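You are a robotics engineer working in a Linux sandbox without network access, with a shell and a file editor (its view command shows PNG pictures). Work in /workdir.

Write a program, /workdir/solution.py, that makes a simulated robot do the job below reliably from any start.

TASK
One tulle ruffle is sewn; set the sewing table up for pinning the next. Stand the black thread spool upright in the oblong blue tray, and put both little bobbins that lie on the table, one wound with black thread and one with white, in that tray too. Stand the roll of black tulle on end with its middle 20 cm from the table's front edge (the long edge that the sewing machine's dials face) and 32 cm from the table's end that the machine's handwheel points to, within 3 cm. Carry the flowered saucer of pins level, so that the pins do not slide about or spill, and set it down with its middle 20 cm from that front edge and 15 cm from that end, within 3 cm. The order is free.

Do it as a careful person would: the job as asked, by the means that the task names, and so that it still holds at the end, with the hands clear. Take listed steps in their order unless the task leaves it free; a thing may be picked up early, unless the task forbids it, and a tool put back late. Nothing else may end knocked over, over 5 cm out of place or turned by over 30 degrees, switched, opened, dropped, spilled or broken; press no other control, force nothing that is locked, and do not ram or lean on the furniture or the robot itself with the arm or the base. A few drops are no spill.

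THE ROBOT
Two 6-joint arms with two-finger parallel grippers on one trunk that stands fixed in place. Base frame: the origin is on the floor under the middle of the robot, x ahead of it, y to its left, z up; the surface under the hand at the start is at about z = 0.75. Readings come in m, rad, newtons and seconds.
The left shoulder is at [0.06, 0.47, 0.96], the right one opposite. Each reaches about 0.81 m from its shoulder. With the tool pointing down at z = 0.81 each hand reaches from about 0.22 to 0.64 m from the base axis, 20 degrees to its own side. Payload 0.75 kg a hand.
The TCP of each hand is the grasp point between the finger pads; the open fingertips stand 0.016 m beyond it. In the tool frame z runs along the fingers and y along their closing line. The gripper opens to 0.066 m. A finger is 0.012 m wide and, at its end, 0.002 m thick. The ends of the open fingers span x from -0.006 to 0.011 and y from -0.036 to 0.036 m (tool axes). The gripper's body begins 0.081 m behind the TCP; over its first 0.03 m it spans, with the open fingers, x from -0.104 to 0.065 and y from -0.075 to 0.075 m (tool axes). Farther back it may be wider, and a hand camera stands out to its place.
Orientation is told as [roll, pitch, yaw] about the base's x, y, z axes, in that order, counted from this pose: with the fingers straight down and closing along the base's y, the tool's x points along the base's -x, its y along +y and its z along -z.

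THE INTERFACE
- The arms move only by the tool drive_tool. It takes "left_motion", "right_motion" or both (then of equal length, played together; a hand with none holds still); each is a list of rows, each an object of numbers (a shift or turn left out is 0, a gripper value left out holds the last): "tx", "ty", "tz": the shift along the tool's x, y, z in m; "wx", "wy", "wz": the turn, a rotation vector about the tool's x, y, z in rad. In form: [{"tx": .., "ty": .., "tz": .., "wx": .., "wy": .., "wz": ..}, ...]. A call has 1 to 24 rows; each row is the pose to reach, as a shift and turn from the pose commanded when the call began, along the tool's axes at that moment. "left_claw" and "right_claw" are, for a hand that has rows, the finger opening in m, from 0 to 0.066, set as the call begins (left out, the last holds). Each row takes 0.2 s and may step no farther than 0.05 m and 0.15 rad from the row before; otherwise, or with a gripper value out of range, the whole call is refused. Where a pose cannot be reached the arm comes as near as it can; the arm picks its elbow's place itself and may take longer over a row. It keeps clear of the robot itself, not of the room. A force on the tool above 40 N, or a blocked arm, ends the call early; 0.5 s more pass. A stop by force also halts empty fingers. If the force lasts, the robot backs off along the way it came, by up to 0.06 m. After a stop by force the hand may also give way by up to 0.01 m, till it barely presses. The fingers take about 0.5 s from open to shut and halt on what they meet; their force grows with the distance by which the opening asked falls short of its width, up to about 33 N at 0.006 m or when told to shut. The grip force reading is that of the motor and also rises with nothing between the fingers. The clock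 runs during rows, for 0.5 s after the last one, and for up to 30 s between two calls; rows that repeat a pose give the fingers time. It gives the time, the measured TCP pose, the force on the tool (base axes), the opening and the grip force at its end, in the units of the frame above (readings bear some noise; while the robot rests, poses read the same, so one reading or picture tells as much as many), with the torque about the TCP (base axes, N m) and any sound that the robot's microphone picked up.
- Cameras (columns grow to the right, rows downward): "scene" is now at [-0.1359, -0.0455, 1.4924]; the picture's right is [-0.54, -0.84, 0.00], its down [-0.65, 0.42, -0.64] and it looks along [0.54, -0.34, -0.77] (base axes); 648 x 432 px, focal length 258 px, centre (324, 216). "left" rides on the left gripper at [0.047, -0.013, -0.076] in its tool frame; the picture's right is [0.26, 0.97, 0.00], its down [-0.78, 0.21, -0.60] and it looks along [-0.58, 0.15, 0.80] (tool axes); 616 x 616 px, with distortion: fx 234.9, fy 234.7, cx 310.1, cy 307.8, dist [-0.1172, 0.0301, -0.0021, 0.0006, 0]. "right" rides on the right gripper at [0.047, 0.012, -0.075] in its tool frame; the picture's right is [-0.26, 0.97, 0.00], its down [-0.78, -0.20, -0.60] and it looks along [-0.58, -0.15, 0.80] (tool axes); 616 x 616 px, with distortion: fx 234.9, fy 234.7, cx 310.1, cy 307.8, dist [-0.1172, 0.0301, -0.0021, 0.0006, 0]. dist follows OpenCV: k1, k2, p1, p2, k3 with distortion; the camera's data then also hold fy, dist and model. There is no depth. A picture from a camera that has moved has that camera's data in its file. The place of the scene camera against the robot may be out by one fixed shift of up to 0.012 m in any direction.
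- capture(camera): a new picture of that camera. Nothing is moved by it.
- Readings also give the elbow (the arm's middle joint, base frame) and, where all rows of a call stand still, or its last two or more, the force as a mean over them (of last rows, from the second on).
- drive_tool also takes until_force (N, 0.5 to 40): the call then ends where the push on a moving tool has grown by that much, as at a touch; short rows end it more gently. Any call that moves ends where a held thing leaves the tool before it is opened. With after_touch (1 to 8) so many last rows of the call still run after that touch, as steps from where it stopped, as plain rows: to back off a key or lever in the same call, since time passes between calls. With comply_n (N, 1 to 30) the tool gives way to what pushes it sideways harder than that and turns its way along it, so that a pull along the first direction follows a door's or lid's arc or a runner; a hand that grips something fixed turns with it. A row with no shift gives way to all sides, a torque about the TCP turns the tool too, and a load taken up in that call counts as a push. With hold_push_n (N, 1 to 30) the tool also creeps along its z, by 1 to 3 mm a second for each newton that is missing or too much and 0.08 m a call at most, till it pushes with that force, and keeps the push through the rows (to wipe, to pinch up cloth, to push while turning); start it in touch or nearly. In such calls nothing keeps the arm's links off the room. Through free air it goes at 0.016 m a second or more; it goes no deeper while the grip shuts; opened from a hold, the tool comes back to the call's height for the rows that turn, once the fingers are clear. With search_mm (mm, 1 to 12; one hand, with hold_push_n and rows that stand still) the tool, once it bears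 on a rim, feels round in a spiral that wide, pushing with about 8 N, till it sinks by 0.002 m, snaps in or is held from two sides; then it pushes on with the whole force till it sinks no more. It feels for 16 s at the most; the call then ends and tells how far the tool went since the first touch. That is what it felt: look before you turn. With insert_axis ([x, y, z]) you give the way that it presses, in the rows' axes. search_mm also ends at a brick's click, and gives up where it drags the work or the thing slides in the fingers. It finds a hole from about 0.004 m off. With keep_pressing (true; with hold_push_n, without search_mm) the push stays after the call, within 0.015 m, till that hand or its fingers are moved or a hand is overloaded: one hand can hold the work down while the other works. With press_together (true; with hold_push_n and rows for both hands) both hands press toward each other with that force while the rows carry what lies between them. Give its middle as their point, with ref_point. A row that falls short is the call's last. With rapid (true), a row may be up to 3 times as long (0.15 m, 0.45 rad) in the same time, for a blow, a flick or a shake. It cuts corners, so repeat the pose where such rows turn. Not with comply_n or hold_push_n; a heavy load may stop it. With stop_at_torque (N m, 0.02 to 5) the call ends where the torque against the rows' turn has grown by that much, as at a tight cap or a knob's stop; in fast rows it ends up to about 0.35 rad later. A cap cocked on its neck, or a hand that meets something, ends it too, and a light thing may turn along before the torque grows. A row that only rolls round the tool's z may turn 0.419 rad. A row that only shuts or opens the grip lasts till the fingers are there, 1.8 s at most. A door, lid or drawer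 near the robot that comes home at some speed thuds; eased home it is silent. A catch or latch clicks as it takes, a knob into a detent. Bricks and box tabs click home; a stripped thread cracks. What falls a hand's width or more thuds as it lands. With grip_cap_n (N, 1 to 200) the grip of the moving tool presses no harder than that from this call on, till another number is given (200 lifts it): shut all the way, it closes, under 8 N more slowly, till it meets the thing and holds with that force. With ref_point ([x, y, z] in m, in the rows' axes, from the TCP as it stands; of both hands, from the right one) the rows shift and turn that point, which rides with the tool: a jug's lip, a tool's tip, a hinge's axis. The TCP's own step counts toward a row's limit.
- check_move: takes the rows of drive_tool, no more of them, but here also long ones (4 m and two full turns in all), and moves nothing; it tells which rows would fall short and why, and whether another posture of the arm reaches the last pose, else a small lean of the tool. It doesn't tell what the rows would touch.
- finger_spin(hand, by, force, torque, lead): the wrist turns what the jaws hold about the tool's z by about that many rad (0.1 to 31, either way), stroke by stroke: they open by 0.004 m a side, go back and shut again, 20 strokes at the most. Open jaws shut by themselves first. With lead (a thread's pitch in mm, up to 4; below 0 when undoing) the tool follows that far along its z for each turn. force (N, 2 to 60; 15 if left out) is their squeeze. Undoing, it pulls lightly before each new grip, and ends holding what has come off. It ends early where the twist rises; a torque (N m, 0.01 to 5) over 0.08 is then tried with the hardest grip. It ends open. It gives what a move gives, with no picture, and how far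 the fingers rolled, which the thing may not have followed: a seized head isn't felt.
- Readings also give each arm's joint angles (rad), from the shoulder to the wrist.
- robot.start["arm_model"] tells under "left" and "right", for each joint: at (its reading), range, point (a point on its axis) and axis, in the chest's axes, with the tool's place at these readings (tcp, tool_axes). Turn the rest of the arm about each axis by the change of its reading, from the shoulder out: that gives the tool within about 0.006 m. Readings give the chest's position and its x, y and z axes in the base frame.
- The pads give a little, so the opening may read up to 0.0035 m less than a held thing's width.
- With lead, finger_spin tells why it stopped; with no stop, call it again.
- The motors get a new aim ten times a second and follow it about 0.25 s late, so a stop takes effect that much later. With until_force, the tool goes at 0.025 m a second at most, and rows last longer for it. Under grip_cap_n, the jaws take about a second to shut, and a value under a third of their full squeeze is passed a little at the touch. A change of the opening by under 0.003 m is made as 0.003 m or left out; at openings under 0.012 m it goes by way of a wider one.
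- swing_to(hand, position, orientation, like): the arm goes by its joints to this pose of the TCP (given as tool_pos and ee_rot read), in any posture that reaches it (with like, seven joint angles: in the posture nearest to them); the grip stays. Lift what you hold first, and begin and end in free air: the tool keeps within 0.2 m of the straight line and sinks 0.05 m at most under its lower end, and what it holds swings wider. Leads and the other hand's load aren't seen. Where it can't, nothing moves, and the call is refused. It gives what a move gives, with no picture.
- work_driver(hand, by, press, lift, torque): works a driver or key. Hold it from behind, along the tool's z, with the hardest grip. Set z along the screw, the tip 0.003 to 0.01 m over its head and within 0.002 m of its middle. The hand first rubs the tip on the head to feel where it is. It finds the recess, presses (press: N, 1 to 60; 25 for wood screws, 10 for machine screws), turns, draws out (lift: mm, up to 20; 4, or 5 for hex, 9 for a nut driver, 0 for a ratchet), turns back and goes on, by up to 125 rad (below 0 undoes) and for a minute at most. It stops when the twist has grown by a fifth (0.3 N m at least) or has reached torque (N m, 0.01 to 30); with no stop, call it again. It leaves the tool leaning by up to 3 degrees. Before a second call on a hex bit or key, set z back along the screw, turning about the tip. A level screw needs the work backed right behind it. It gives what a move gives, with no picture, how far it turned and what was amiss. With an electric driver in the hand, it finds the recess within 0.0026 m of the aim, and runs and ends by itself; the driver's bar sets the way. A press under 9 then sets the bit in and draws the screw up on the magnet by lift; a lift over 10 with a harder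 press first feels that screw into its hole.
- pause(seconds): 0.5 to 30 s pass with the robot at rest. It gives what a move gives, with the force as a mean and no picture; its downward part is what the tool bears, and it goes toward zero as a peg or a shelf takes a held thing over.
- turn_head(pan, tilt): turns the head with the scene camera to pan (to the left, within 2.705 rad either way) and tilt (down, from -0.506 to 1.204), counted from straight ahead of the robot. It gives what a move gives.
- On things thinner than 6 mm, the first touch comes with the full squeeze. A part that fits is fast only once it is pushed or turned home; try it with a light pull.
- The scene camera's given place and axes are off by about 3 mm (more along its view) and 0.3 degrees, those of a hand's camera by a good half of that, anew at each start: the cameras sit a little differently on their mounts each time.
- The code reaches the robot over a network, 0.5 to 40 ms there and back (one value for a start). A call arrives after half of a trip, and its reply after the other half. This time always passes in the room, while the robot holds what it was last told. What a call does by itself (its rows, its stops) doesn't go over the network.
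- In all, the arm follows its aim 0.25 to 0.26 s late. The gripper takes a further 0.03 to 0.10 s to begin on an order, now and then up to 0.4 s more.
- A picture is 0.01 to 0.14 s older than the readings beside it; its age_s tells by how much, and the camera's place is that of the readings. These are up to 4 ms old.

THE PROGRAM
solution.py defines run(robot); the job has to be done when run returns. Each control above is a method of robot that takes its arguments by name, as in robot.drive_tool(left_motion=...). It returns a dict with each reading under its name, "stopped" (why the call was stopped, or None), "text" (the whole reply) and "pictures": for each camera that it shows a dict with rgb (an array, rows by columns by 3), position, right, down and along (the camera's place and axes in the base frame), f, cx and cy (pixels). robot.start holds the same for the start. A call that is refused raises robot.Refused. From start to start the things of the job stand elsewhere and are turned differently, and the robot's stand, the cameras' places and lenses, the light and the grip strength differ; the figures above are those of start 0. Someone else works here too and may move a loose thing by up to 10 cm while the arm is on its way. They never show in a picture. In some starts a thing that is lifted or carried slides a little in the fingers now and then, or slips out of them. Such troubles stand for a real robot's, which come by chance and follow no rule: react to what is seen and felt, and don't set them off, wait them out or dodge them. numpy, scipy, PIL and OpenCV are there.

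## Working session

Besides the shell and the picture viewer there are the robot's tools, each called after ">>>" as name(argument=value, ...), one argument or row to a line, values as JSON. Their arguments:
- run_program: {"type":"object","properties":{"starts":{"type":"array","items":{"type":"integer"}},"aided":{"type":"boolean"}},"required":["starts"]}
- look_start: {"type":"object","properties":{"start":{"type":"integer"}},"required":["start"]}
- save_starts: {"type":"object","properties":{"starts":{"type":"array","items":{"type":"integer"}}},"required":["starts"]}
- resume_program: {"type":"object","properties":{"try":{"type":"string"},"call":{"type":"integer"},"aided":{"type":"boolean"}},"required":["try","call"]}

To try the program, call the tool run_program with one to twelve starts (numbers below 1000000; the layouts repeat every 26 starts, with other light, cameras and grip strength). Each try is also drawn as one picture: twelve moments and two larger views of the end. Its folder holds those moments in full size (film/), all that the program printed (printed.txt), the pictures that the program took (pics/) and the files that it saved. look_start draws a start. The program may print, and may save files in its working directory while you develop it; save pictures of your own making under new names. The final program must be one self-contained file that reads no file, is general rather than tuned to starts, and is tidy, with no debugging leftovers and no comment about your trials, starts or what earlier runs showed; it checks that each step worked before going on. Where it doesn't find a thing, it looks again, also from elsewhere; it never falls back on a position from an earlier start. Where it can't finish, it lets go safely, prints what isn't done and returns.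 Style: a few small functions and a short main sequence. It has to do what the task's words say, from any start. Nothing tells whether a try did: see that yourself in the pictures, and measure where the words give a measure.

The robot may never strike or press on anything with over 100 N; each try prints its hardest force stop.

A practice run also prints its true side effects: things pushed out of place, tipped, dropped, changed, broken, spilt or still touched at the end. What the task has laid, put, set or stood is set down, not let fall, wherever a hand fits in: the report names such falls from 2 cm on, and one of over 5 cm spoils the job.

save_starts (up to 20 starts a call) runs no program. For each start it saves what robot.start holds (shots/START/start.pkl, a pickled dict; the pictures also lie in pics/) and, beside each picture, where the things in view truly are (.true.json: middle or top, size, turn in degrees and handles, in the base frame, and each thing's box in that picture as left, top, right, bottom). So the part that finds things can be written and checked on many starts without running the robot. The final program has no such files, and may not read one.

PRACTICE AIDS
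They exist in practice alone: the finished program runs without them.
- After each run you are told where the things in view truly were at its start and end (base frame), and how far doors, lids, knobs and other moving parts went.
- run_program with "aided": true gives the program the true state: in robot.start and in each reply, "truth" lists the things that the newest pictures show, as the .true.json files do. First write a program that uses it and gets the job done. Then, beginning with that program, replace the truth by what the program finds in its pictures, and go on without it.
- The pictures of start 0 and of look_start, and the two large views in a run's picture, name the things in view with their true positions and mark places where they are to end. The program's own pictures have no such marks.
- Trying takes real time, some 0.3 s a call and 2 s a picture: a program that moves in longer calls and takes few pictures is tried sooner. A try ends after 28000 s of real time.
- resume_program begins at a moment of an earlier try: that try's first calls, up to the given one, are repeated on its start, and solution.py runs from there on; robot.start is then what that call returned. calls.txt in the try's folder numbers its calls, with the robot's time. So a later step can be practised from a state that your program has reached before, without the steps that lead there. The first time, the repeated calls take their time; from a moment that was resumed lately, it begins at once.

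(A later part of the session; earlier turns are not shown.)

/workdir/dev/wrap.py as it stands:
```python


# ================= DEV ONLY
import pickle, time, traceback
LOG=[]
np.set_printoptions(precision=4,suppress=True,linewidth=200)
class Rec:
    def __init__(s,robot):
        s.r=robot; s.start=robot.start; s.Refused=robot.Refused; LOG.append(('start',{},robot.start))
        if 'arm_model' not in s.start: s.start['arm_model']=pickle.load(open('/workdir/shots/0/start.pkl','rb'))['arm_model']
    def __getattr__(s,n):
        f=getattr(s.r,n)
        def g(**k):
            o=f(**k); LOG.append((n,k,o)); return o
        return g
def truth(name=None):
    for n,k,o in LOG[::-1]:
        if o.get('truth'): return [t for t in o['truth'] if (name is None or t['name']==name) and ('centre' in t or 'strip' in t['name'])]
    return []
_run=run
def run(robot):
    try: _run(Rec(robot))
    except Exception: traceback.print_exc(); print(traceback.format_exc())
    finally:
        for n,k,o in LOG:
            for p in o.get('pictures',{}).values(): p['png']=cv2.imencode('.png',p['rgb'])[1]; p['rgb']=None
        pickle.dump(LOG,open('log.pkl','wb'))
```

>>> run_program(
  starts=[45],
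  aided=true,
)

```text
start 45: the program ran to its end; ended at 500 s after 236 calls; force stops 1, the hardest at 40 N; side effects: none; picture: runs/012_start45/film.png
truly, at the start (base frame, m): thread spool middle [0.269, 0.107, 0.777], turned -7.0 degrees; bobbin tray top [0.328, 0.026, 0.752], turned -110.0 degrees; wound bobbin middle [0.38, -0.081, 0.756], turned 70.0 degrees; wound bobbin middle [0.258, -0.178, 0.756], turned -138.0 degrees; tulle roll middle [0.57, -0.304, 0.83], turned -115.0 degrees; sewing table front strip top [0.26, 0.298, 0.75], turned -90.0 degrees; flowered saucer middle [0.732, -0.278, 0.764], turned -90.0 degrees; bobbin tray middle [0.328, 0.026, 0.758], turned -110.0 degrees; gathered tulle ruffle middle [0.543, -0.029, 0.78], its own corners [[0.497, -0.117, 0.751], [0.504, 0.058, 0.786], [0.504, 0.068, 0.812], [0.496, -0.09, 0.816]], 44% lying open; thread spool middle [0.31, 0.248, 0.777], turned -90.0 degrees; speed slider middle [0.78, 0.005, 0.959], slid to 0.022 (shut 0.022, open 0.044); reverse lever middle [0.776, 0.061, 0.976], slid to -0.0 (shut 0.0, open 0.012); stitch length dial middle [0.773, -0.131, 0.971], turned to 60.0 degrees (shut 0.0, open 180.0); stitch pattern dial middle [0.772, -0.134, 0.873], turned to 0.0 degrees (shut 0.0, open 180.0)
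truly, at the end (base frame, m): thread spool middle [0.273, 0.112, 0.777], turned -14.0 degrees; bobbin tray top [0.328, 0.026, 0.752], turned -110.0 degrees; wound bobbin middle [0.304, 0.043, 0.76], turned -33.0 degrees; tulle roll middle [0.57, -0.304, 0.83], turned -115.0 degrees; sewing table front strip top [0.26, 0.298, 0.75], turned -90.0 degrees; flowered saucer middle [0.732, -0.278, 0.764], turned -90.0 degrees; bobbin tray middle [0.328, 0.026, 0.758], turned -110.0 degrees; thread spool middle [0.31, 0.248, 0.777], turned -90.0 degrees; gathered tulle ruffle middle [0.543, -0.029, 0.78], its own corners [[0.497, -0.117, 0.751], [0.504, 0.058, 0.786], [0.504, 0.068, 0.812], [0.496, -0.09, 0.816]], 44% lying open
truly, parts that move: speed slider slides from 22 (shut) to 44 (open) mm: 22 at the start, 22 to 22 on the way, 22 at the end; reverse lever slides from 0 (shut) to 12 (open) mm: -0 at the start, -0 to -0 on the way, -0 at the end; stitch length dial turns from 0 (shut) to 180 (open) degrees: 60 at the start, 60 to 60 on the way, 60 at the end; stitch pattern dial turns from 0 (shut) to 180 (open) degrees: 0 at the start, 0 to 0 on the way, 0 at the end; accessory drawer slides from 0 (shut) to 48 (open) mm: 0 at the start, 0 to 0 on the way, 0 at the end; start stop button slides from 0 (shut) to 2 (open) mm: -0 at the start, -0 to -0 on the way, -0 at the end; bobbin cover slides from 0 (shut) to 34 (open) mm: 0 at the start, 0 to 0 on the way, 0 at the end; thread tension wheel turns from -50 (shut) to 50 (open) degrees: -0 at the start, -0 to -0 on the way, -0 at the end
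795]e[  3 -27 -10] | in b[  9 -28  37]
#219 look l tcp[282 301 951] tray None | sY[304 246 810]e[-6 -2  5] | in 
#222 look r tcp[ 359 -359  950] tray None |  | in 
#223-222 plan_transfer spool right h105 l8 c0.8
#225 look r tcp[277  93 878] tray [334  20 756]e[ 6 -6  6] | sK[278 107 802]e[ 5 -5 -3] sY[317 237 803]e[  7 -11  -2] | in b[ -9 -28  12]
#227 look r tcp[279 106 877] tray [333  20 756]e[ 5 -6  6] | sK[277 108 802]e[ 4 -4 -3] sY[318 238 803]e[  8 -10  -2] | in b[ -9 -28  11]
#229 look r tcp[275 105 822] tray [328  18 774]e[ 0 -8 24] | sK[274 109 802]e[ 1 -3 -3] sY[313 242 801]e[ 3 -6 -4] | in b[-13 -28  -6]
#231 look r tcp[275 109 786] tray [333  34 713]e[  5   8 -37] | sK[270 110 802]e[-3 -2 -3] sY[309 243 800]e[-1 -5 -5] | in b[  3 -29  54]
Setback: the right arm did not get there (stopped in row 3 (right hand): the force on the tool passed its limit at 40 N (the readings are from after the stop); the commanded pose is now the measured one)
Setback: no way there for the right arm
Setback: no way there for the right arm
Setback: no way there for the right arm
Setback: no way there for the right arm
Setback: no way there for the right arm
False
Traceback (most recent call last):
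  File "solution.py", line 1054, in run
    try: _run(Rec(robot))
         ~~~~^^^^^^^^^^^^
  File "solution.py", line 1032, in run
    table.park(arm)
    ~~~~~~~~~~^^^^^
  File "solution.py", line 669, in park
    self.travel(arm, pos, heading, 0)
    ~~~~~~~~~~~^^^^^^^^^^^^^^^^^^^^^^
  File "solution.py", line 661, in travel
    travel(arm, pos, heading, lean, shape, self.blocks(), TABLE_Z + 0.11)
    ~~~~~~^^^^^^^^^^^^^^^^^^^^^^^^^^^^^^^^^^^^^^^^^^^^^^^^^^^^^^^^^^^^^^^
  File "solution.py", line 605, in travel
    raise Setback(f"no way there for the {arm.side} arm")
<run_path>.Setback: no way there for the right arm
Traceback (most recent call last):
  File "solution.py", line 1054, in run
    try: _run(Rec(robot))
         ~~~~^^^^^^^^^^^^
  File "solution.py", line 1032, in run
    table.park(arm)
    ~~~~~~~~~~^^^^^
  File "solution.py", line 669, in park
    self.travel(arm, pos, heading, 0)
    ~~~~~~~~~~~^^^^^^^^^^^^^^^^^^^^^^
  File "solution.py", line 661, in travel
    travel(arm, pos, heading, lean, shape, self.blocks(), TABLE_Z + 0.11)
    ~~~~~~^^^^^^^^^^^^^^^^^^^^^^^^^^^^^^^^^^^^^^^^^^^^^^^^^^^^^^^^^^^^^^^
  File "solution.py", line 605, in travel
    raise Setback(f"no way there for the {arm.side} arm")
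<run_path>.Setback: no way there for the right arm
```

```bash
cd /workdir && ls && wc -l src/*.py dev/*.py && cat build.sh && cat src/00_head.py src/10_view.py
```

```text
build.sh
dev
mont.py
pics
runs
shots
solution.py
src
start0
summ.py
v
   60 src/00_head.py
  140 src/10_view.py
  161 src/20_find.py
  145 src/30_arm.py
  108 src/40_plan.py
  132 src/50_table.py
  120 src/60_handle.py
  142 src/70_tray.py
   24 src/90_main.py
    7 dev/a1.py
   17 dev/a2.py
   17 dev/a3.py
   27 dev/a4.py
   13 dev/a5.py
   29 dev/a6.py
   21 dev/a7.py
   13 dev/a8.py
   11 dev/a9.py
   83 dev/base.py
   14 dev/data.py
   31 dev/e1.py
   43 dev/e2.py
   31 dev/e3.py
   52 dev/e4.py
   40 dev/e5.py
   19 dev/e6.py
   23 dev/e7.py
   22 dev/e8.py
   40 dev/geo.py
   28 dev/hooks.py
   22 dev/kin.py
    5 dev/lib.py
   33 dev/pnp.py
   10 dev/sv.py
   15 dev/t1.py
    8 dev/t10.py
   23 dev/t2.py
    8 dev/t3.py
    5 dev/t4.py
   15 dev/t5.py
    8 dev/t6.py
   10 dev/t7.py
   16 dev/t8.py
   15 dev/t9.py
  170 dev/vis.py
   27 dev/wrap.py
 2003 total
#!/bin/bash
# build.sh final | dev | <experiment file>
cd /workdir
case $1 in
 final) cat src/*.py > solution.py;;
 dev) cat src/*.py dev/wrap.py > solution.py; [ -f dev/hooks.py ] && cat dev/hooks.py >> solution.py;;
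 *) cat src/*.py $1 dev/wrap.py > solution.py;;
esac
python3 -c "import solution"
"""Sets the sewing table up: bobbins and spool into the tray, tulle roll and saucer of pins to their places."""
import math
from collections import namedtuple

import cv2
import numpy as np
from scipy.optimize import least_squares
from scipy.spatial.transform import Rotation

TABLE_Z = 0.75
UP = np.array([0.0, 0.0, 1.0])
TOOL_DOWN = np.diag([-1.0, 1.0, -1.0])

# Sizes of the things (m): radius and height.
SIZES = {"bobbin": (0.0102, 0.012), "spool": (0.0135, 0.055), "roll": (0.043, 0.16), "saucer": (0.074, 0.028)}
CORE_RADIUS = 0.021
TRAY_HALF, TRAY_HEIGHT, TRAY_WALL, TRAY_FLOOR = np.array([0.035, 0.055]), 0.016, 0.004, 0.002
TOP_THICKNESS = 0.022


class Setback(Exception):
    """A step did not work and has to be begun anew."""


# ---------------------------------------------------------------- geometry

def length(v):
    return np.linalg.norm(v, axis=-1)


def unit(v):
    return v / length(v)[..., None]


def at(place, z):
    return np.array([place[0], place[1], z])


def along(angle):
    return np.array([math.cos(angle), math.sin(angle), 0.0])


def around(count):
    """Points on the level unit circle."""
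    angles = np.arange(count) * 2 * np.pi / count
    return np.c_[np.cos(angles), np.sin(angles), np.zeros(count)]


def turn(rotvec):
    return cv2.Rodrigues(np.asarray(rotvec, float))[0]


def turn_between(start, end):
    return Rotation.from_matrix(end @ start.T).as_rotvec()


def tool_axes(heading, lean, spin=0.0):
    """Fingers down, their tips leant toward the heading, then spun about themselves."""
    return turn(UP * heading) @ turn([0, -lean, 0]) @ TOOL_DOWN @ turn(UP * spin)


# ---------------------------------------------------------------- pictures

def white_balanced(rgb):
    """Take out the colour cast that the robot's own dark grey parts show."""
    pixels = cv2.blur(rgb, (4, 4))[::4, ::4].reshape(-1, 3)
    bright = pixels.max(1)
    grey = pixels[(bright > 20) & (bright < 110) & (pixels.min(1) > 0.7 * bright)]
    return rgb / np.median(grey / grey.mean(1, keepdims=True), 0) if len(grey) > 200 else rgb


class View:
    """A new picture of one camera, addressed by points of the room."""

    def __init__(self, picture):
        self.rgb = white_balanced(picture["rgb"].astype(np.float32))
        self.pos = np.array(picture["position"], float)
        self.rot = Rotation.from_matrix(np.c_[picture["right"], picture["down"], picture["along"]]).as_matrix()
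        self.focal = np.array([picture["f"], picture.get("fy", picture["f"])])
        self.centre = np.array([picture["cx"], picture["cy"]]) - 0.5
        self.dist = np.array(picture.get("dist", np.zeros(5)), float)

    def pixels(self, points):
        local = (points - self.pos) @ self.rot
        x, y = (np.clip(local[..., i] / np.maximum(local[..., 2], 1e-6), -3, 3) for i in (0, 1))
        k1, k2, p1, p2, k3 = self.dist
        r2 = x * x + y * y
        gain = 1 + r2 * (k1 + r2 * (k2 + r2 * k3))
        bent = np.stack([x * gain + 2 * p1 * x * y + p2 * (r2 + 2 * x * x),
                         y * gain + p1 * (r2 + 2 * y * y) + 2 * p2 * x * y], -1)
        return bent * self.focal + self.centre

    def colours(self, points):
        """Colours at a two-dimensional array of points; NaN outside the picture."""
        return cv2.remap(self.rgb, self.pixels(points).astype(np.float32), None, cv2.INTER_LINEAR,
                         borderValue=(np.nan,) * 3)

    def onto(self, points, z):
        """Slide points along their lines of sight to height z."""
        rays = points - self.pos
        return self.pos + rays * (z - self.pos[2]) / rays[..., 2:]


def capture(robot, camera):
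    return View(robot.capture(camera=camera)["pictures"][camera])


def plane(low, high, z, step):
    x, y = np.meshgrid(np.arange(low[0], high[0], step), np.arange(low[1], high[1], step), indexing="ij")
    return np.stack([x, y, np.full_like(x, z)], -1)


def tan(rgb):
    """Above 0 for wood, card and yellow thread, near 0 for white, grey and black, below 0 for blue."""
    return rgb[..., 0] - rgb[..., 2]


def warmth(rgb):
    return tan(rgb) / (rgb.sum(-1) + 30)


def blueness(rgb):
    return (rgb[..., 1:].mean(-1) - rgb[..., 0]) / (rgb.sum(-1) + 30)


def paleness(rgb):
    return rgb.min(-1)


def neighbours(image, radius, count=12):
    """For each cell of an image, the values on a circle round it (along a new first axis)."""
    pad = int(radius) + 2
    wide = np.pad(image, pad, mode="edge")
    rows, cols = image.shape
    return np.stack([wide[i:i + rows, j:j + cols] for i, j, _ in np.rint(around(count) * radius).astype(int) + pad])


def peaks(score, grid, least, spacing, most):
    score = np.nan_to_num(score).astype(np.float32)
    top = (score >= cv2.dilate(score, np.ones((spacing, spacing), np.uint8))) & (score > least)
    return grid[top][np.argsort(-score[top])[:most]]


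def level_axes(normal):
    """Axes (rows) whose third is the normal."""
    first = unit(np.cross([0.0, 1.0, 0.01], normal))
    return np.array([first, np.cross(normal, first), normal])


def spoke_edges(view, centre, normal, radii, change, count):
    """On each spoke of a circle, the first point where change(colours along the spoke) rises clearly."""
    spokes = centre + (around(count) @ level_axes(normal))[:, None] * np.linspace(*radii, 60)[:, None]
    levels = np.nan_to_num(change(view.colours(spokes))).astype(np.float32)
    slopes = np.gradient(cv2.GaussianBlur(levels, (0, 1), 2.0), axis=1)
    points = []
    for spoke, level, slope in zip(spokes, levels, slopes):
        i = int(np.argmax(level > max(0.08, 0.35 * level.max())))
        while 0 < i < 58 and slope[i + 1] > slope[i]:
            i += 1
        while i > 1 and slope[i - 1] > slope[i]:
            i -= 1
        if 0 < i < 57 and slope[i] > 0:
            weights = np.maximum(slope - 0.7 * slope[i], 0) * (np.abs(np.arange(60) - i) < 8)
            points.append(np.average(spoke, 0, weights))
    return np.reshape(points, (-1, 3))


def fit_circle(view, edge, centre, normal, radius):
    """The circle of known radius, facing about that way, that is seen at the edge points; and their misses (px)."""
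    rays, tilts = unit(edge - view.pos), level_axes(normal)[:2]

    def misses(x):
        facing = unit(normal + x[3:] @ tilts)
        ranges = (x[:3] - view.pos) @ facing / (rays @ facing)
        spokes = view.pos + rays * ranges[:, None] - x[:3]
        squash = np.abs(np.sum(unit(spokes) * unit(np.cross(rays, np.cross(facing, spokes))), 1))
        return (length(spokes) - radius) * squash / np.abs(ranges) * view.focal[0]

    x = np.r_[centre, 0, 0]
    for scale in (2.0, 0.4):
        x = least_squares(lambda x: np.r_[misses(x), 3 * x[3:]], x, loss="cauchy", f_scale=scale,
                          x_scale=[0.001] * 3 + [0.03] * 2, max_nfev=15).x
    return x[:3], unit(normal + x[3:] @ tilts), misses(x)


Circle = namedtuple("Circle", "centre normal share")


def trace_circle(view, centre, normal, radius, change, spans, count=36):
    """Fit a circle to the edge near a guess. Its size tells its distance; share is how much of it was seen."""
    facing = normal
    for span in spans:
        edge = spoke_edges(view, centre, facing, np.multiply(span, radius), change, count)
        if len(edge) < count / 3:
            return Circle(centre, normal, 0.0)
        guess = view.pos + (centre - view.pos) * radius / np.median(length(edge - centre))
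        centre, facing, miss = fit_circle(view, edge, guess, normal, radius)
    size = radius / length(centre - view.pos) * view.focal[0]
    return Circle(centre, facing, np.sum(np.abs(miss) < 0.35 + min(0.025 * size, 1.0)) / count)
```

```bash
cd /workdir && cat src/20_find.py
```

```text
# ---------------------------------------------------------------- finding things

def find_table_edge(view, low, high, z, across):
    """The straight edge where wood begins along base axis `across`: a point on it and its slant (rad), or None."""
    grid = plane(low, high, z, 0.002)
    wood = np.nan_to_num(tan(view.colours(grid)))
    grid, wood = (grid.swapaxes(0, 1), wood.T.copy()) if across == 0 else (grid, wood)
    rise = np.gradient(cv2.GaussianBlur(wood, (0, 1), 1.5), axis=1)
    middle, slants = len(rise) // 2, np.linspace(-0.12, 0.12, 121)
    votes = np.array([cv2.warpAffine(rise, np.array([[1, -s, s * middle], [0, 1, 0]]), rise.shape[::-1]).mean(0)
                      for s in slants])
    slant, place = np.unravel_index(votes.argmax(), votes.shape)
    return (grid[middle, place], slants[slant]) if votes.max() > 4 else None


def spot_roll(view, low, high):
    """The top of the roll from afar: a ring of card on a dark column that stands out against the table."""
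    radius, height = SIZES["roll"]
    feet = ring_spots(view, low, high, 0, 40)[None] - UP * height
    if not feet.size:
        return None
    away = unit((feet - view.pos) * [1, 1, 0])
    sights = [(np.cross(UP, away) * s, z) for s in (-1, 1) for z in (0.02, 0.06, 0.1, 0.14)] + [(-away, 0), (away, height)]

    def dark(points):
        return np.nan_to_num(np.clip((125 - view.colours(points)[0, :, 0]) / 50, 0, 1))

    score = np.mean([dark(feet + out * (radius - 0.015) + UP * z) - dark(feet + out * (radius + 0.008) + UP * z)
                     for out, z in sights], 0)
    good = np.flatnonzero(score > max(0.45, score.max() - 0.12))
    return feet[0, good[0]] + UP * height if len(good) else None


def ring_spots(view, low, high, least, most):
    """Places at the height of the roll's top that look like its ring of card in black tulle."""
    grid = plane(low, high, TABLE_Z + SIZES["roll"][1], 0.002)
    red = cv2.GaussianBlur(view.colours(grid)[..., 0], (0, 0), 0.8)
    ring = np.mean([neighbours(red, radius, 16) for radius in (9.2, 9.7, 10.2)], 0)
    steps = np.sort(ring - np.maximum(neighbours(red, 15, 16), neighbours(red, 4, 16)), 0)
    return peaks(steps[2:12].mean(0), grid, least, 9, most)


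def find_roll(view, low, high):
    """The top of the roll from near by."""
    circles = [trace_circle(view, spot, UP, CORE_RADIUS, rise_of(lambda rgb: rgb[..., 0] ** 2 / 150), [(1.45, 0.7), (1.3, 0.8)])
               for spot in ring_spots(view, low, high, 4, 3)]
    return best_circle(circles, view, TABLE_Z + SIZES["roll"][1], 0.55)


def best_circle(circles, view, z, least):
    """The most complete of the circles whose size suits their height."""
    circles = [c for c in circles if c.share > least and abs(c.centre[2] - z) < 0.01 + 0.12 * length(c.centre - view.pos)]
    return max(circles, key=lambda c: c.share, default=None)


def rise_of(measure):
    def change(rgb):
        values = measure(rgb)
        return (values - np.median(values[:, :4], 1, keepdims=True)) / 100
    return change


def trace_saucer(view, centre, normal):
    return trace_circle(view, centre, normal, SIZES["saucer"][0], rise_of(paleness),
                        [(1.25, 0.75), (1.12, 0.88), (1.07, 0.93)], 90)


def find_saucer(view, low, high):
    """The rim of the saucer, a white disc on the darker table."""
    grid = plane(low, high, TABLE_Z + SIZES["saucer"][1], 0.004)
    rgb = cv2.GaussianBlur(view.colours(grid), (0, 0), 1.0)
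    steps = np.sort(np.nan_to_num(neighbours(paleness(rgb), 15, 24) - neighbours(paleness(rgb), 22, 24)), 0)
    on_wood = (neighbours(tan(rgb), 22, 24) - neighbours(tan(rgb), 15, 24) > 12).mean(0) > 0.35
    circles = [trace_saucer(view, spot, UP) for spot in peaks(steps[6:18].mean(0) * on_wood, grid, 15, 9, 3)]
    return best_circle(circles, view, grid[0, 0, 2], 0.4)


def change_from_face(rgb):
    face = np.median(rgb[:, :4], 1, keepdims=True)
    return length(rgb - face) / length(face)


def find_flanges(view, low, high, z, radius):
    """Centres of pale discs with a dark hole, as on top of a bobbin or spool, at about height z."""
    grid = plane(low, high, z, radius / 8)
    rgb = cv2.GaussianBlur(view.colours(grid), (0, 0), 0.8)
    ring = np.sort(neighbours(paleness(rgb), 5), 0)
    white = (np.abs(neighbours(warmth(rgb), 5).mean(0)) < 0.1) & (ring[6] > 45)
    centres = []
    for spot in peaks((ring[0] - paleness(rgb)) / (ring[6] + 10) * white, grid, 0.15, 7, 10):
        circle = best_circle([trace_circle(view, spot, UP, radius, change_from_face, [(0.55, 2.0), (0.6, 1.4)])], view, z, 0.7)
        if circle and length(view.onto(spot, circle.centre[2]) - circle.centre) < 0.2 * radius:
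            centres.append(circle.centre)
    return centres


def thread_is_black(view, top):
    """Whether a spool's side is black; None if it is seen from too steeply above."""
    toward = view.pos - top
    if length(toward[:2]) < 0.28 * toward[2]:
        return None
    bearing = math.atan2(toward[1], toward[0])
    side = np.array([[top + 0.012 * along(bearing + a) - UP * depth for a in (-0.4, 0, 0.4)] for depth in (0.016, 0.022, 0.028)])
    rgb = np.median(view.colours(side), (0, 1))
    return bool(warmth(rgb) < 0.1 and rgb[0] < 130)


Thing = namedtuple("Thing", "kind top black")


def find_small(view, low, high):
    """The bobbins and spools that stand in a part of the table."""
    return [Thing(kind, top, thread_is_black(view, top) if kind == "spool" else None) for kind in ("bobbin", "spool")
            for top in find_flanges(view, low, high, TABLE_Z + SIZES[kind][1], SIZES[kind][0])]


Tray = namedtuple("Tray", "foot yaw")


def tray_outline(view, tray):
    """The tray's silhouette, cast on the table's plane."""
    ring = around(16)[:, :2] @ turn(UP * np.pi / 16)[:2, :2]
    foot = tray.foot + np.c_[ring * 0.008 + np.sign(ring) * (TRAY_HALF - 0.008), np.zeros(16)] @ turn(UP * tray.yaw).T
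    cast = view.onto(np.r_[foot, foot + UP * TRAY_HEIGHT], TABLE_Z)[:, :2]
    return cast[cv2.convexHull(cast.astype(np.float32), returnPoints=False)[:, 0]]


def outside_by(points, outline):
    sides = unit(np.roll(outline, -1, 0) - outline)
    normals = np.c_[sides[:, 1], -sides[:, 0]]
    return (points @ normals.T - np.sum(outline * normals, 1)).max(1)


def find_tray(view, low, high, sway):
    """The blue tray, whose foot may seem about sway (m) off the table's height. Parts of it may be hidden."""
    step = np.clip((view.pos[2] - TABLE_Z) / 250, 0.0006, 0.002)
    grid = plane(low, high, TABLE_Z, step)
    rgb = np.nan_to_num(cv2.GaussianBlur(view.colours(grid), (0, 0), 0.7))
    blue = cv2.morphologyEx((blueness(rgb) > 0.025).astype(np.uint8), cv2.MORPH_OPEN, np.ones((3, 3)))
    count, labels = cv2.connectedComponents(cv2.dilate(blue, np.ones((9, 9))))
    patch = labels == np.bincount(labels.ravel(), (blue * np.maximum(rgb[..., 2] - 70, 0)).ravel(), count).argmax()
    blue *= patch
    if blue.sum() * step ** 2 < 0.25 * 4 * TRAY_HALF.prod():
        return None
    wood = (warmth(rgb) > 0.03).astype(np.uint8)
    rim = (blue > cv2.erode(blue, np.ones((3, 3))))
    firm = cv2.dilate(wood, np.ones((7, 7)))[rim][::3] > 0
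    points = grid[rim][::3, :2]

    def misses(x):
        out = outside_by(points, tray_outline(view, Tray(x[:3], x[3]))) / step + 0.8
        return np.r_[np.where(firm, out, np.maximum(out, 0)), (x[2] - TABLE_Z) / sway]

    middle, _, angle = cv2.minAreaRect(points.astype(np.float32))
    fits = [least_squares(misses, [*middle, TABLE_Z, math.radians(angle) + quarter], loss="soft_l1",
                          x_scale=[0.001] * 3 + [0.02], max_nfev=25) for quarter in (0, np.pi / 2)]
    x = min(fits, key=lambda fit: fit.cost).x
    seen = np.sum(firm & (np.abs(misses(x)[:-1]) < 2)) * 3 * step / (4 * TRAY_HALF.sum())
    return Tray(x[:3], x[3]) if seen > 0.4 else None
```

```bash
cd /workdir && cat src/30_arm.py src/40_plan.py
```

```text
# ---------------------------------------------------------------- arms

class Arm:
    """One arm. Its joints stick within a band round their aims, so the aims are set ahead by that band."""

    JOINTS = [0, 1, 3, 4, 5, 6]

    def __init__(self, robot, side):
        self.robot, self.side = robot, side
        self.sign = 1 if side == "left" else -1
        model, chest = robot.start["arm_model"][side], np.array(robot.start["chest position"])
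        self.zero, self.limits, points, axes = (np.array(model[k])[self.JOINTS] for k in ("at", "range", "point", "axis"))
        self.points, self.axes = points + chest, unit(axes)
        self.home = model["tcp"] + chest, Rotation.from_matrix(np.transpose(model["tool_axes"])).as_matrix()
        self.shoulder = self.points[1]
        self.read(robot.start)
        self.aim, self.edge = self.q, np.zeros(6)

    def read(self, reply):
        self.pos = np.array(reply[self.side + "_tool_pos"])
        self.rot = Rotation.from_euler("xyz", reply[self.side + "_ee_rot"]).as_matrix() @ TOOL_DOWN
        self.width = reply[self.side + "_gripper_width"]
        angles = np.array(reply[self.side + "_joint angles"])[self.JOINTS]
        exact = self.inverse(self.pos, self.rot, angles, margin=-1)
        self.q = exact if exact is not None and np.abs(exact - angles).max() < 0.03 else angles

    def forward(self, q):
        """The tool's place, axes and Jacobian at joint angles q."""
        rot, shift, axes, points = np.eye(3), np.zeros(3), [], []
        for axis, point, angle in zip(self.axes, self.points, q - self.zero):
            axes.append(rot @ axis)
            points.append(rot @ point + shift)
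            rot = rot @ turn(axis * angle)
            shift = points[-1] - rot @ point
        pos, axes = rot @ self.home[0] + shift, np.array(axes)
        return pos, rot @ self.home[1], np.c_[np.cross(axes, pos - points), axes].T

    def inverse(self, pos, rot, q, margin=0.08):
        """Joint angles near q for a pose; None if there are none that far within the joints' limits."""
        for _ in range(30):
            now_pos, now_rot, jacobian = self.forward(q)
            miss = np.r_[pos - now_pos, turn_between(now_rot, rot)]
            if np.abs(miss).max() < 1e-5:
                free = np.minimum(q - self.limits[:, 0], self.limits[:, 1] - q)
                return q if free.min() > margin and free[2] > 3 * margin else None
            step = np.linalg.solve(jacobian.T @ jacobian + 1e-6 * np.eye(6), jacobian.T @ miss)
            q = q + step * min(1, 0.4 / np.abs(step).max())
        return None

    def bearing(self, place):
        return math.atan2(place[1] - self.shoulder[1], place[0] - self.shoulder[0])

    def attitude(self):
        """The heading and lean that the tool has now."""
        bearing = self.bearing(self.pos)
        heading = bearing + math.remainder(math.atan2(-self.rot[0, 1], self.rot[1, 1]) - bearing, math.tau)
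        return heading, math.atan2(self.rot[:, 2] @ along(heading), -self.rot[2, 2])

    def stretch(self, pos, rot):
        """How far the wrist would be from the shoulder, as a share of the arm's length."""
        upper, fore, hand = length(np.diff([*self.points[[1, 2, 4]], self.home[0]], axis=0))
        return length(pos - hand * rot[..., 2] - self.shoulder) / (upper + fore)

    def posture(self, pos, rot):
        """Joint angles for a pose, with the elbow up and the wrist not flipped; None if it is out of reach."""
        bearing = self.bearing(pos)
        seed = np.array([0.0, 0.4, 1.2, 0.0, 1.4, 0.0])
        seed[0] = self.bearing(self.forward(seed)[0]) - bearing
        start = self.forward(seed)[:2]
        path = self.line(start, (pos, rot), seed, (0.25, 0.5, 0.75))
        return path and self.inverse(pos, rot, path[-1])

    def band(self, q):
        """By how much an aim leads its joint: the middle and half width of the band (rad)."""
        pos, rot, _ = self.forward(q)
        lever = length((pos - 0.11 * rot[:, 2] - self.shoulder)[:2])
        return (np.array([0, -45 * (lever - 0.25), -2, 0, -1, 0]) / 1000,
                np.array([5, 11 + 54 * lever, 13, 4, 7, 4]) / 2000)

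    def line(self, start, end, q, fractions):
        """Joint angles along the straight line between two poses; None if it leaves the arm's reach."""
        twist, path = turn_between(start[1], end[1]), []
        for t in fractions:
            q = self.inverse(start[0] + (end[0] - start[0]) * t, turn(twist * t) @ start[1], q, margin=0.02)
            if q is None:
                return None
            path.append(q)
        return path

    def lead(self, path):
        """The aims that make the joints follow a path."""
        middle, half = self.band(self.q)
        extra = np.clip(self.aim - self.q - middle - self.edge * half, -0.02, 0.02)
        anchor, aims = self.q, []
        for q in path:
            moves = np.abs(q - anchor) > 0.001
            self.edge, anchor = np.where(moves, np.sign(q - anchor), self.edge), np.where(moves, q, anchor)
            middle, half = self.band(q)
            aims.append(q + middle + self.edge * half + extra)
        return aims

    def drive(self, aims, opening=None, **options):
        pos, rot, _ = self.forward(self.aim)
        rows = []
        for aim in aims:
            to_pos, to_rot, _ = self.forward(aim)
            row = np.r_[(to_pos - pos) @ rot, turn_between(rot, to_rot) @ rot]
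            rows.append(dict(zip(("tx", "ty", "tz", "wx", "wy", "wz"), row.tolist())))
        options[self.side + "_motion"] = rows
        if opening is not None:
            options[self.side + "_claw"] = float(opening)
        self.arrive(self.robot.drive_tool(**options), aims[-1])

    def arrive(self, reply, aim):
        self.read(reply)
        self.aim = aim
        if reply["stopped"] or "out of reach" in reply["text"] or np.abs(aim - self.q).max() > 0.1:
            self.aim, self.edge = self.q, np.zeros(6)
            raise Setback(f"the {self.side} arm did not get there ({reply['stopped'] or 'it fell short'})")

    def glide(self, pos, rot=None, step=0.022, **options):
        """Go straight to a pose, gently at both ends, by at most step (m) a row."""
        rot = self.rot if rot is None else rot
        twist = turn_between(self.rot, rot)
        count = math.ceil(1.5 * max(length(pos - self.pos), 0.25 * length(twist)) / step) + 2
        if count > 24:
            self.glide((self.pos + pos) / 2, turn(twist / 2) @ self.rot, step, **options)
            return self.glide(pos, rot, step, **options)
        t = np.arange(1, count + 1) / count
        path = self.line((self.pos, self.rot), (pos, rot), self.q, t * t * (3 - 2 * t))
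        if path is None:
            raise Setback(f"the way is out of the {self.side} arm's reach")
        return self.drive(self.lead(path), **options)

    def swing(self, pos, rot, q):
        """Go by the joints to a pose in the posture q."""
        angles = Rotation.from_matrix(rot @ TOOL_DOWN).as_euler("xyz")
        self.edge = np.zeros(6)
        self.arrive(self.robot.swing_to(hand=self.side, position=pos.tolist(), orientation=angles.tolist(),
                                        like=np.insert(q, 2, 0.0).tolist()), q)

    def fingers(self, opening, rows=4, **options):
        self.drive([self.aim] * rows, opening, **options)


# ---------------------------------------------------------------- keeping clear

Block = namedtuple("Block", "centre half yaw radius top")  # an upright box with rounded corners
BASE_PLATE = Block((-0.1, 0.0), (0.28, 0.6), 0.0, 0.0, 0.833)


def block_of(kind, place):
    return Block(place[:2], (0.0, 0.0), 0.0, SIZES[kind][0], TABLE_Z + SIZES[kind][1])


def tray_walls(tray):
    axes, inner = turn(UP * tray.yaw)[:2, :2], TRAY_HALF - TRAY_WALL / 2
    return [Block(tray.foot[:2] + axes @ (inner * side), inner * np.abs(side[::-1]), tray.yaw, TRAY_WALL / 2, TABLE_Z + TRAY_HEIGHT)
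            for side in np.array([(1, 0), (-1, 0), (0, 1), (0, -1)])]


def gaps(points, blocks, most=0.06):
    """How far each point is from the nearest block, up to `most`; below 0 within one."""
    least = np.full(points.shape[:-1], most)
    x, y, z = np.moveaxis(points, -1, 0)
    for block in blocks:
        cos, sin, _ = along(block.yaw)
        span = np.abs([[cos, sin], [sin, cos]]) @ block.half + block.radius + most
        near = (z < block.top + most) & (np.abs(x - block.centre[0]) < span[0]) & (np.abs(y - block.centre[1]) < span[1])
        dx, dy, above = x[near] - block.centre[0], y[near] - block.centre[1], z[near] - block.top
        u, v = np.abs(dx * cos + dy * sin) - block.half[0], np.abs(dy * cos - dx * sin) - block.half[1]
        beside = signed_distance(u, v) - block.radius
        least[near] = np.minimum(least[near], signed_distance(beside, above))
    return least


def signed_distance(u, v):
    """Distance from the quadrant in which both are below 0."""
    return np.hypot(np.maximum(u, 0), np.maximum(v, 0)) + np.minimum(np.maximum(u, v), 0)


def hand_points(opening):
    """Points on the fingers, their rail, the motor and the camera, in the tool's axes."""
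    sections = ((0.016, 0.002, 0.006), (0.008, 0.006, 0.008), (0.0, 0.009, 0.009), (-0.01, 0.012, 0.012), (-0.02, 0.015, 0.014),
                (-0.03, 0.018, 0.017), (-0.04, 0.021, 0.02), (-0.055, 0.024, 0.024), (-0.07, 0.027, 0.028))
    points = [(x * half, side * (opening / 2 + y * thick), z) for z, thick, half in sections
              for x in (-1, 0, 1) for y in (0, 1) for side in (-1, 1)]
    for xs, y, zs in (((-0.03, 0.03), 0.075, (-0.081, -0.12)), ((-0.104, -0.04), 0.025, (-0.085, -0.15)), ((0.045, 0.065), 0.025, (-0.076, -0.1))):
        points += [(a, b, z) for a in np.linspace(*xs, 4) for b in np.linspace(-y, y, round(y * 100) + 1) for z in zs]
    return np.array(points)


Load = namedtuple("Load", "kind top up")  # a held thing: the middle of its top and its axis, in the tool's axes


def load_points(load):
    radius, height = SIZES[load.kind]
    ring = load.top + around(16) @ level_axes(load.up) * radius
    return np.r_[ring, ring - load.up * height]


def clearance(pos, rot, shape, blocks):
    """The least gap of a shape that rides on the tool, less what the unsure tilt of the hand may take of it."""
    return (gaps(pos[..., None, :] + shape @ np.swapaxes(rot, -1, -2), blocks, 0.025) - 0.05 * length(shape)).min(-1)


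Stance = namedtuple("Stance", "cost pos heading lean")


def best_stance(arm, tops, costs, load, lean, shape, blocks, heading_cost):
    """The pose with the most room that brings the load's top to one of these places; None if there is none."""
    options = []
    for heading in arm.bearing(tops.mean(0)) + np.radians(np.arange(-108, 109, 12)):
        rot = tool_axes(heading, lean)
        pos = tops - rot @ load.top
        stretch = arm.stretch(pos + 0.08 * UP, rot)
        if stretch.min() > 0.982:
            continue
        gap = clearance(pos, rot, shape, blocks)
        cost = (costs + 8 * np.maximum(1 - gap / 0.012, 0) ** 2 + (lean / 0.3) ** 2 + heading_cost(heading)
                + 20 * np.maximum(stretch - 0.95, 0) + 0.1 * (heading - arm.bearing(tops[0])) ** 2)
        options += [Stance(cost[i], pos[i], heading, lean) for i in np.flatnonzero((gap > -0.002) & (stretch < 0.982))]
    for stance in sorted(options, key=lambda option: option.cost)[:12]:
        if all(arm.posture(stance.pos + UP * rise, tool_axes(stance.heading, lean)) is not None for rise in (0, 0.08)):
            return stance
    return None


def travel(arm, pos, heading, lean, shape, blocks, lowest, step=0.035):
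    """Take the tool to a pose by the lowest way that is clear, but not below the height `lowest`."""
    turns = np.linspace(arm.attitude(), (heading, lean), 17)
    rots = np.array([tool_axes(*attitude) for attitude in turns])
    aside = np.cross(UP, pos - arm.pos) / max(length((pos - arm.pos)[:2]), 0.1)
    ways = []
    for rise in (0, 0.02, 0.045, 0.08, 0.13, 0.19):
        for detour in (0, 0.05, -0.05, 0.1, -0.1):
            way = np.linspace(*(at(p, max(p[2], lowest + rise)) for p in (arm.pos, pos)), 17)
            way += np.outer(1 - np.abs(np.linspace(-1, 1, 17)), aside * detour)
            gap = clearance(way, rots, shape, blocks).min()
            if arm.stretch(way, rots).max() < 0.99:
                ways.append((20 * max(0.015 - gap, 0) + rise + 0.3 * abs(detour), way, detour))
    if not ways:
        raise Setback(f"no way there for the {arm.side} arm")
    _, way, detour = min(ways, key=lambda option: option[0])
    if way[0, 2] > arm.pos[2] + 0.004:
        arm.glide(way[0], step=step)
    if detour or abs(turns[-1, 0] - turns[0, 0]) > 2:
        arm.glide(way[8], rots[8], step)
    arm.glide(way[-1], rots[-1], step)
    if way[-1, 2] > pos[2] + 0.001:
        arm.glide(pos, rots[-1], step / 2)
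```

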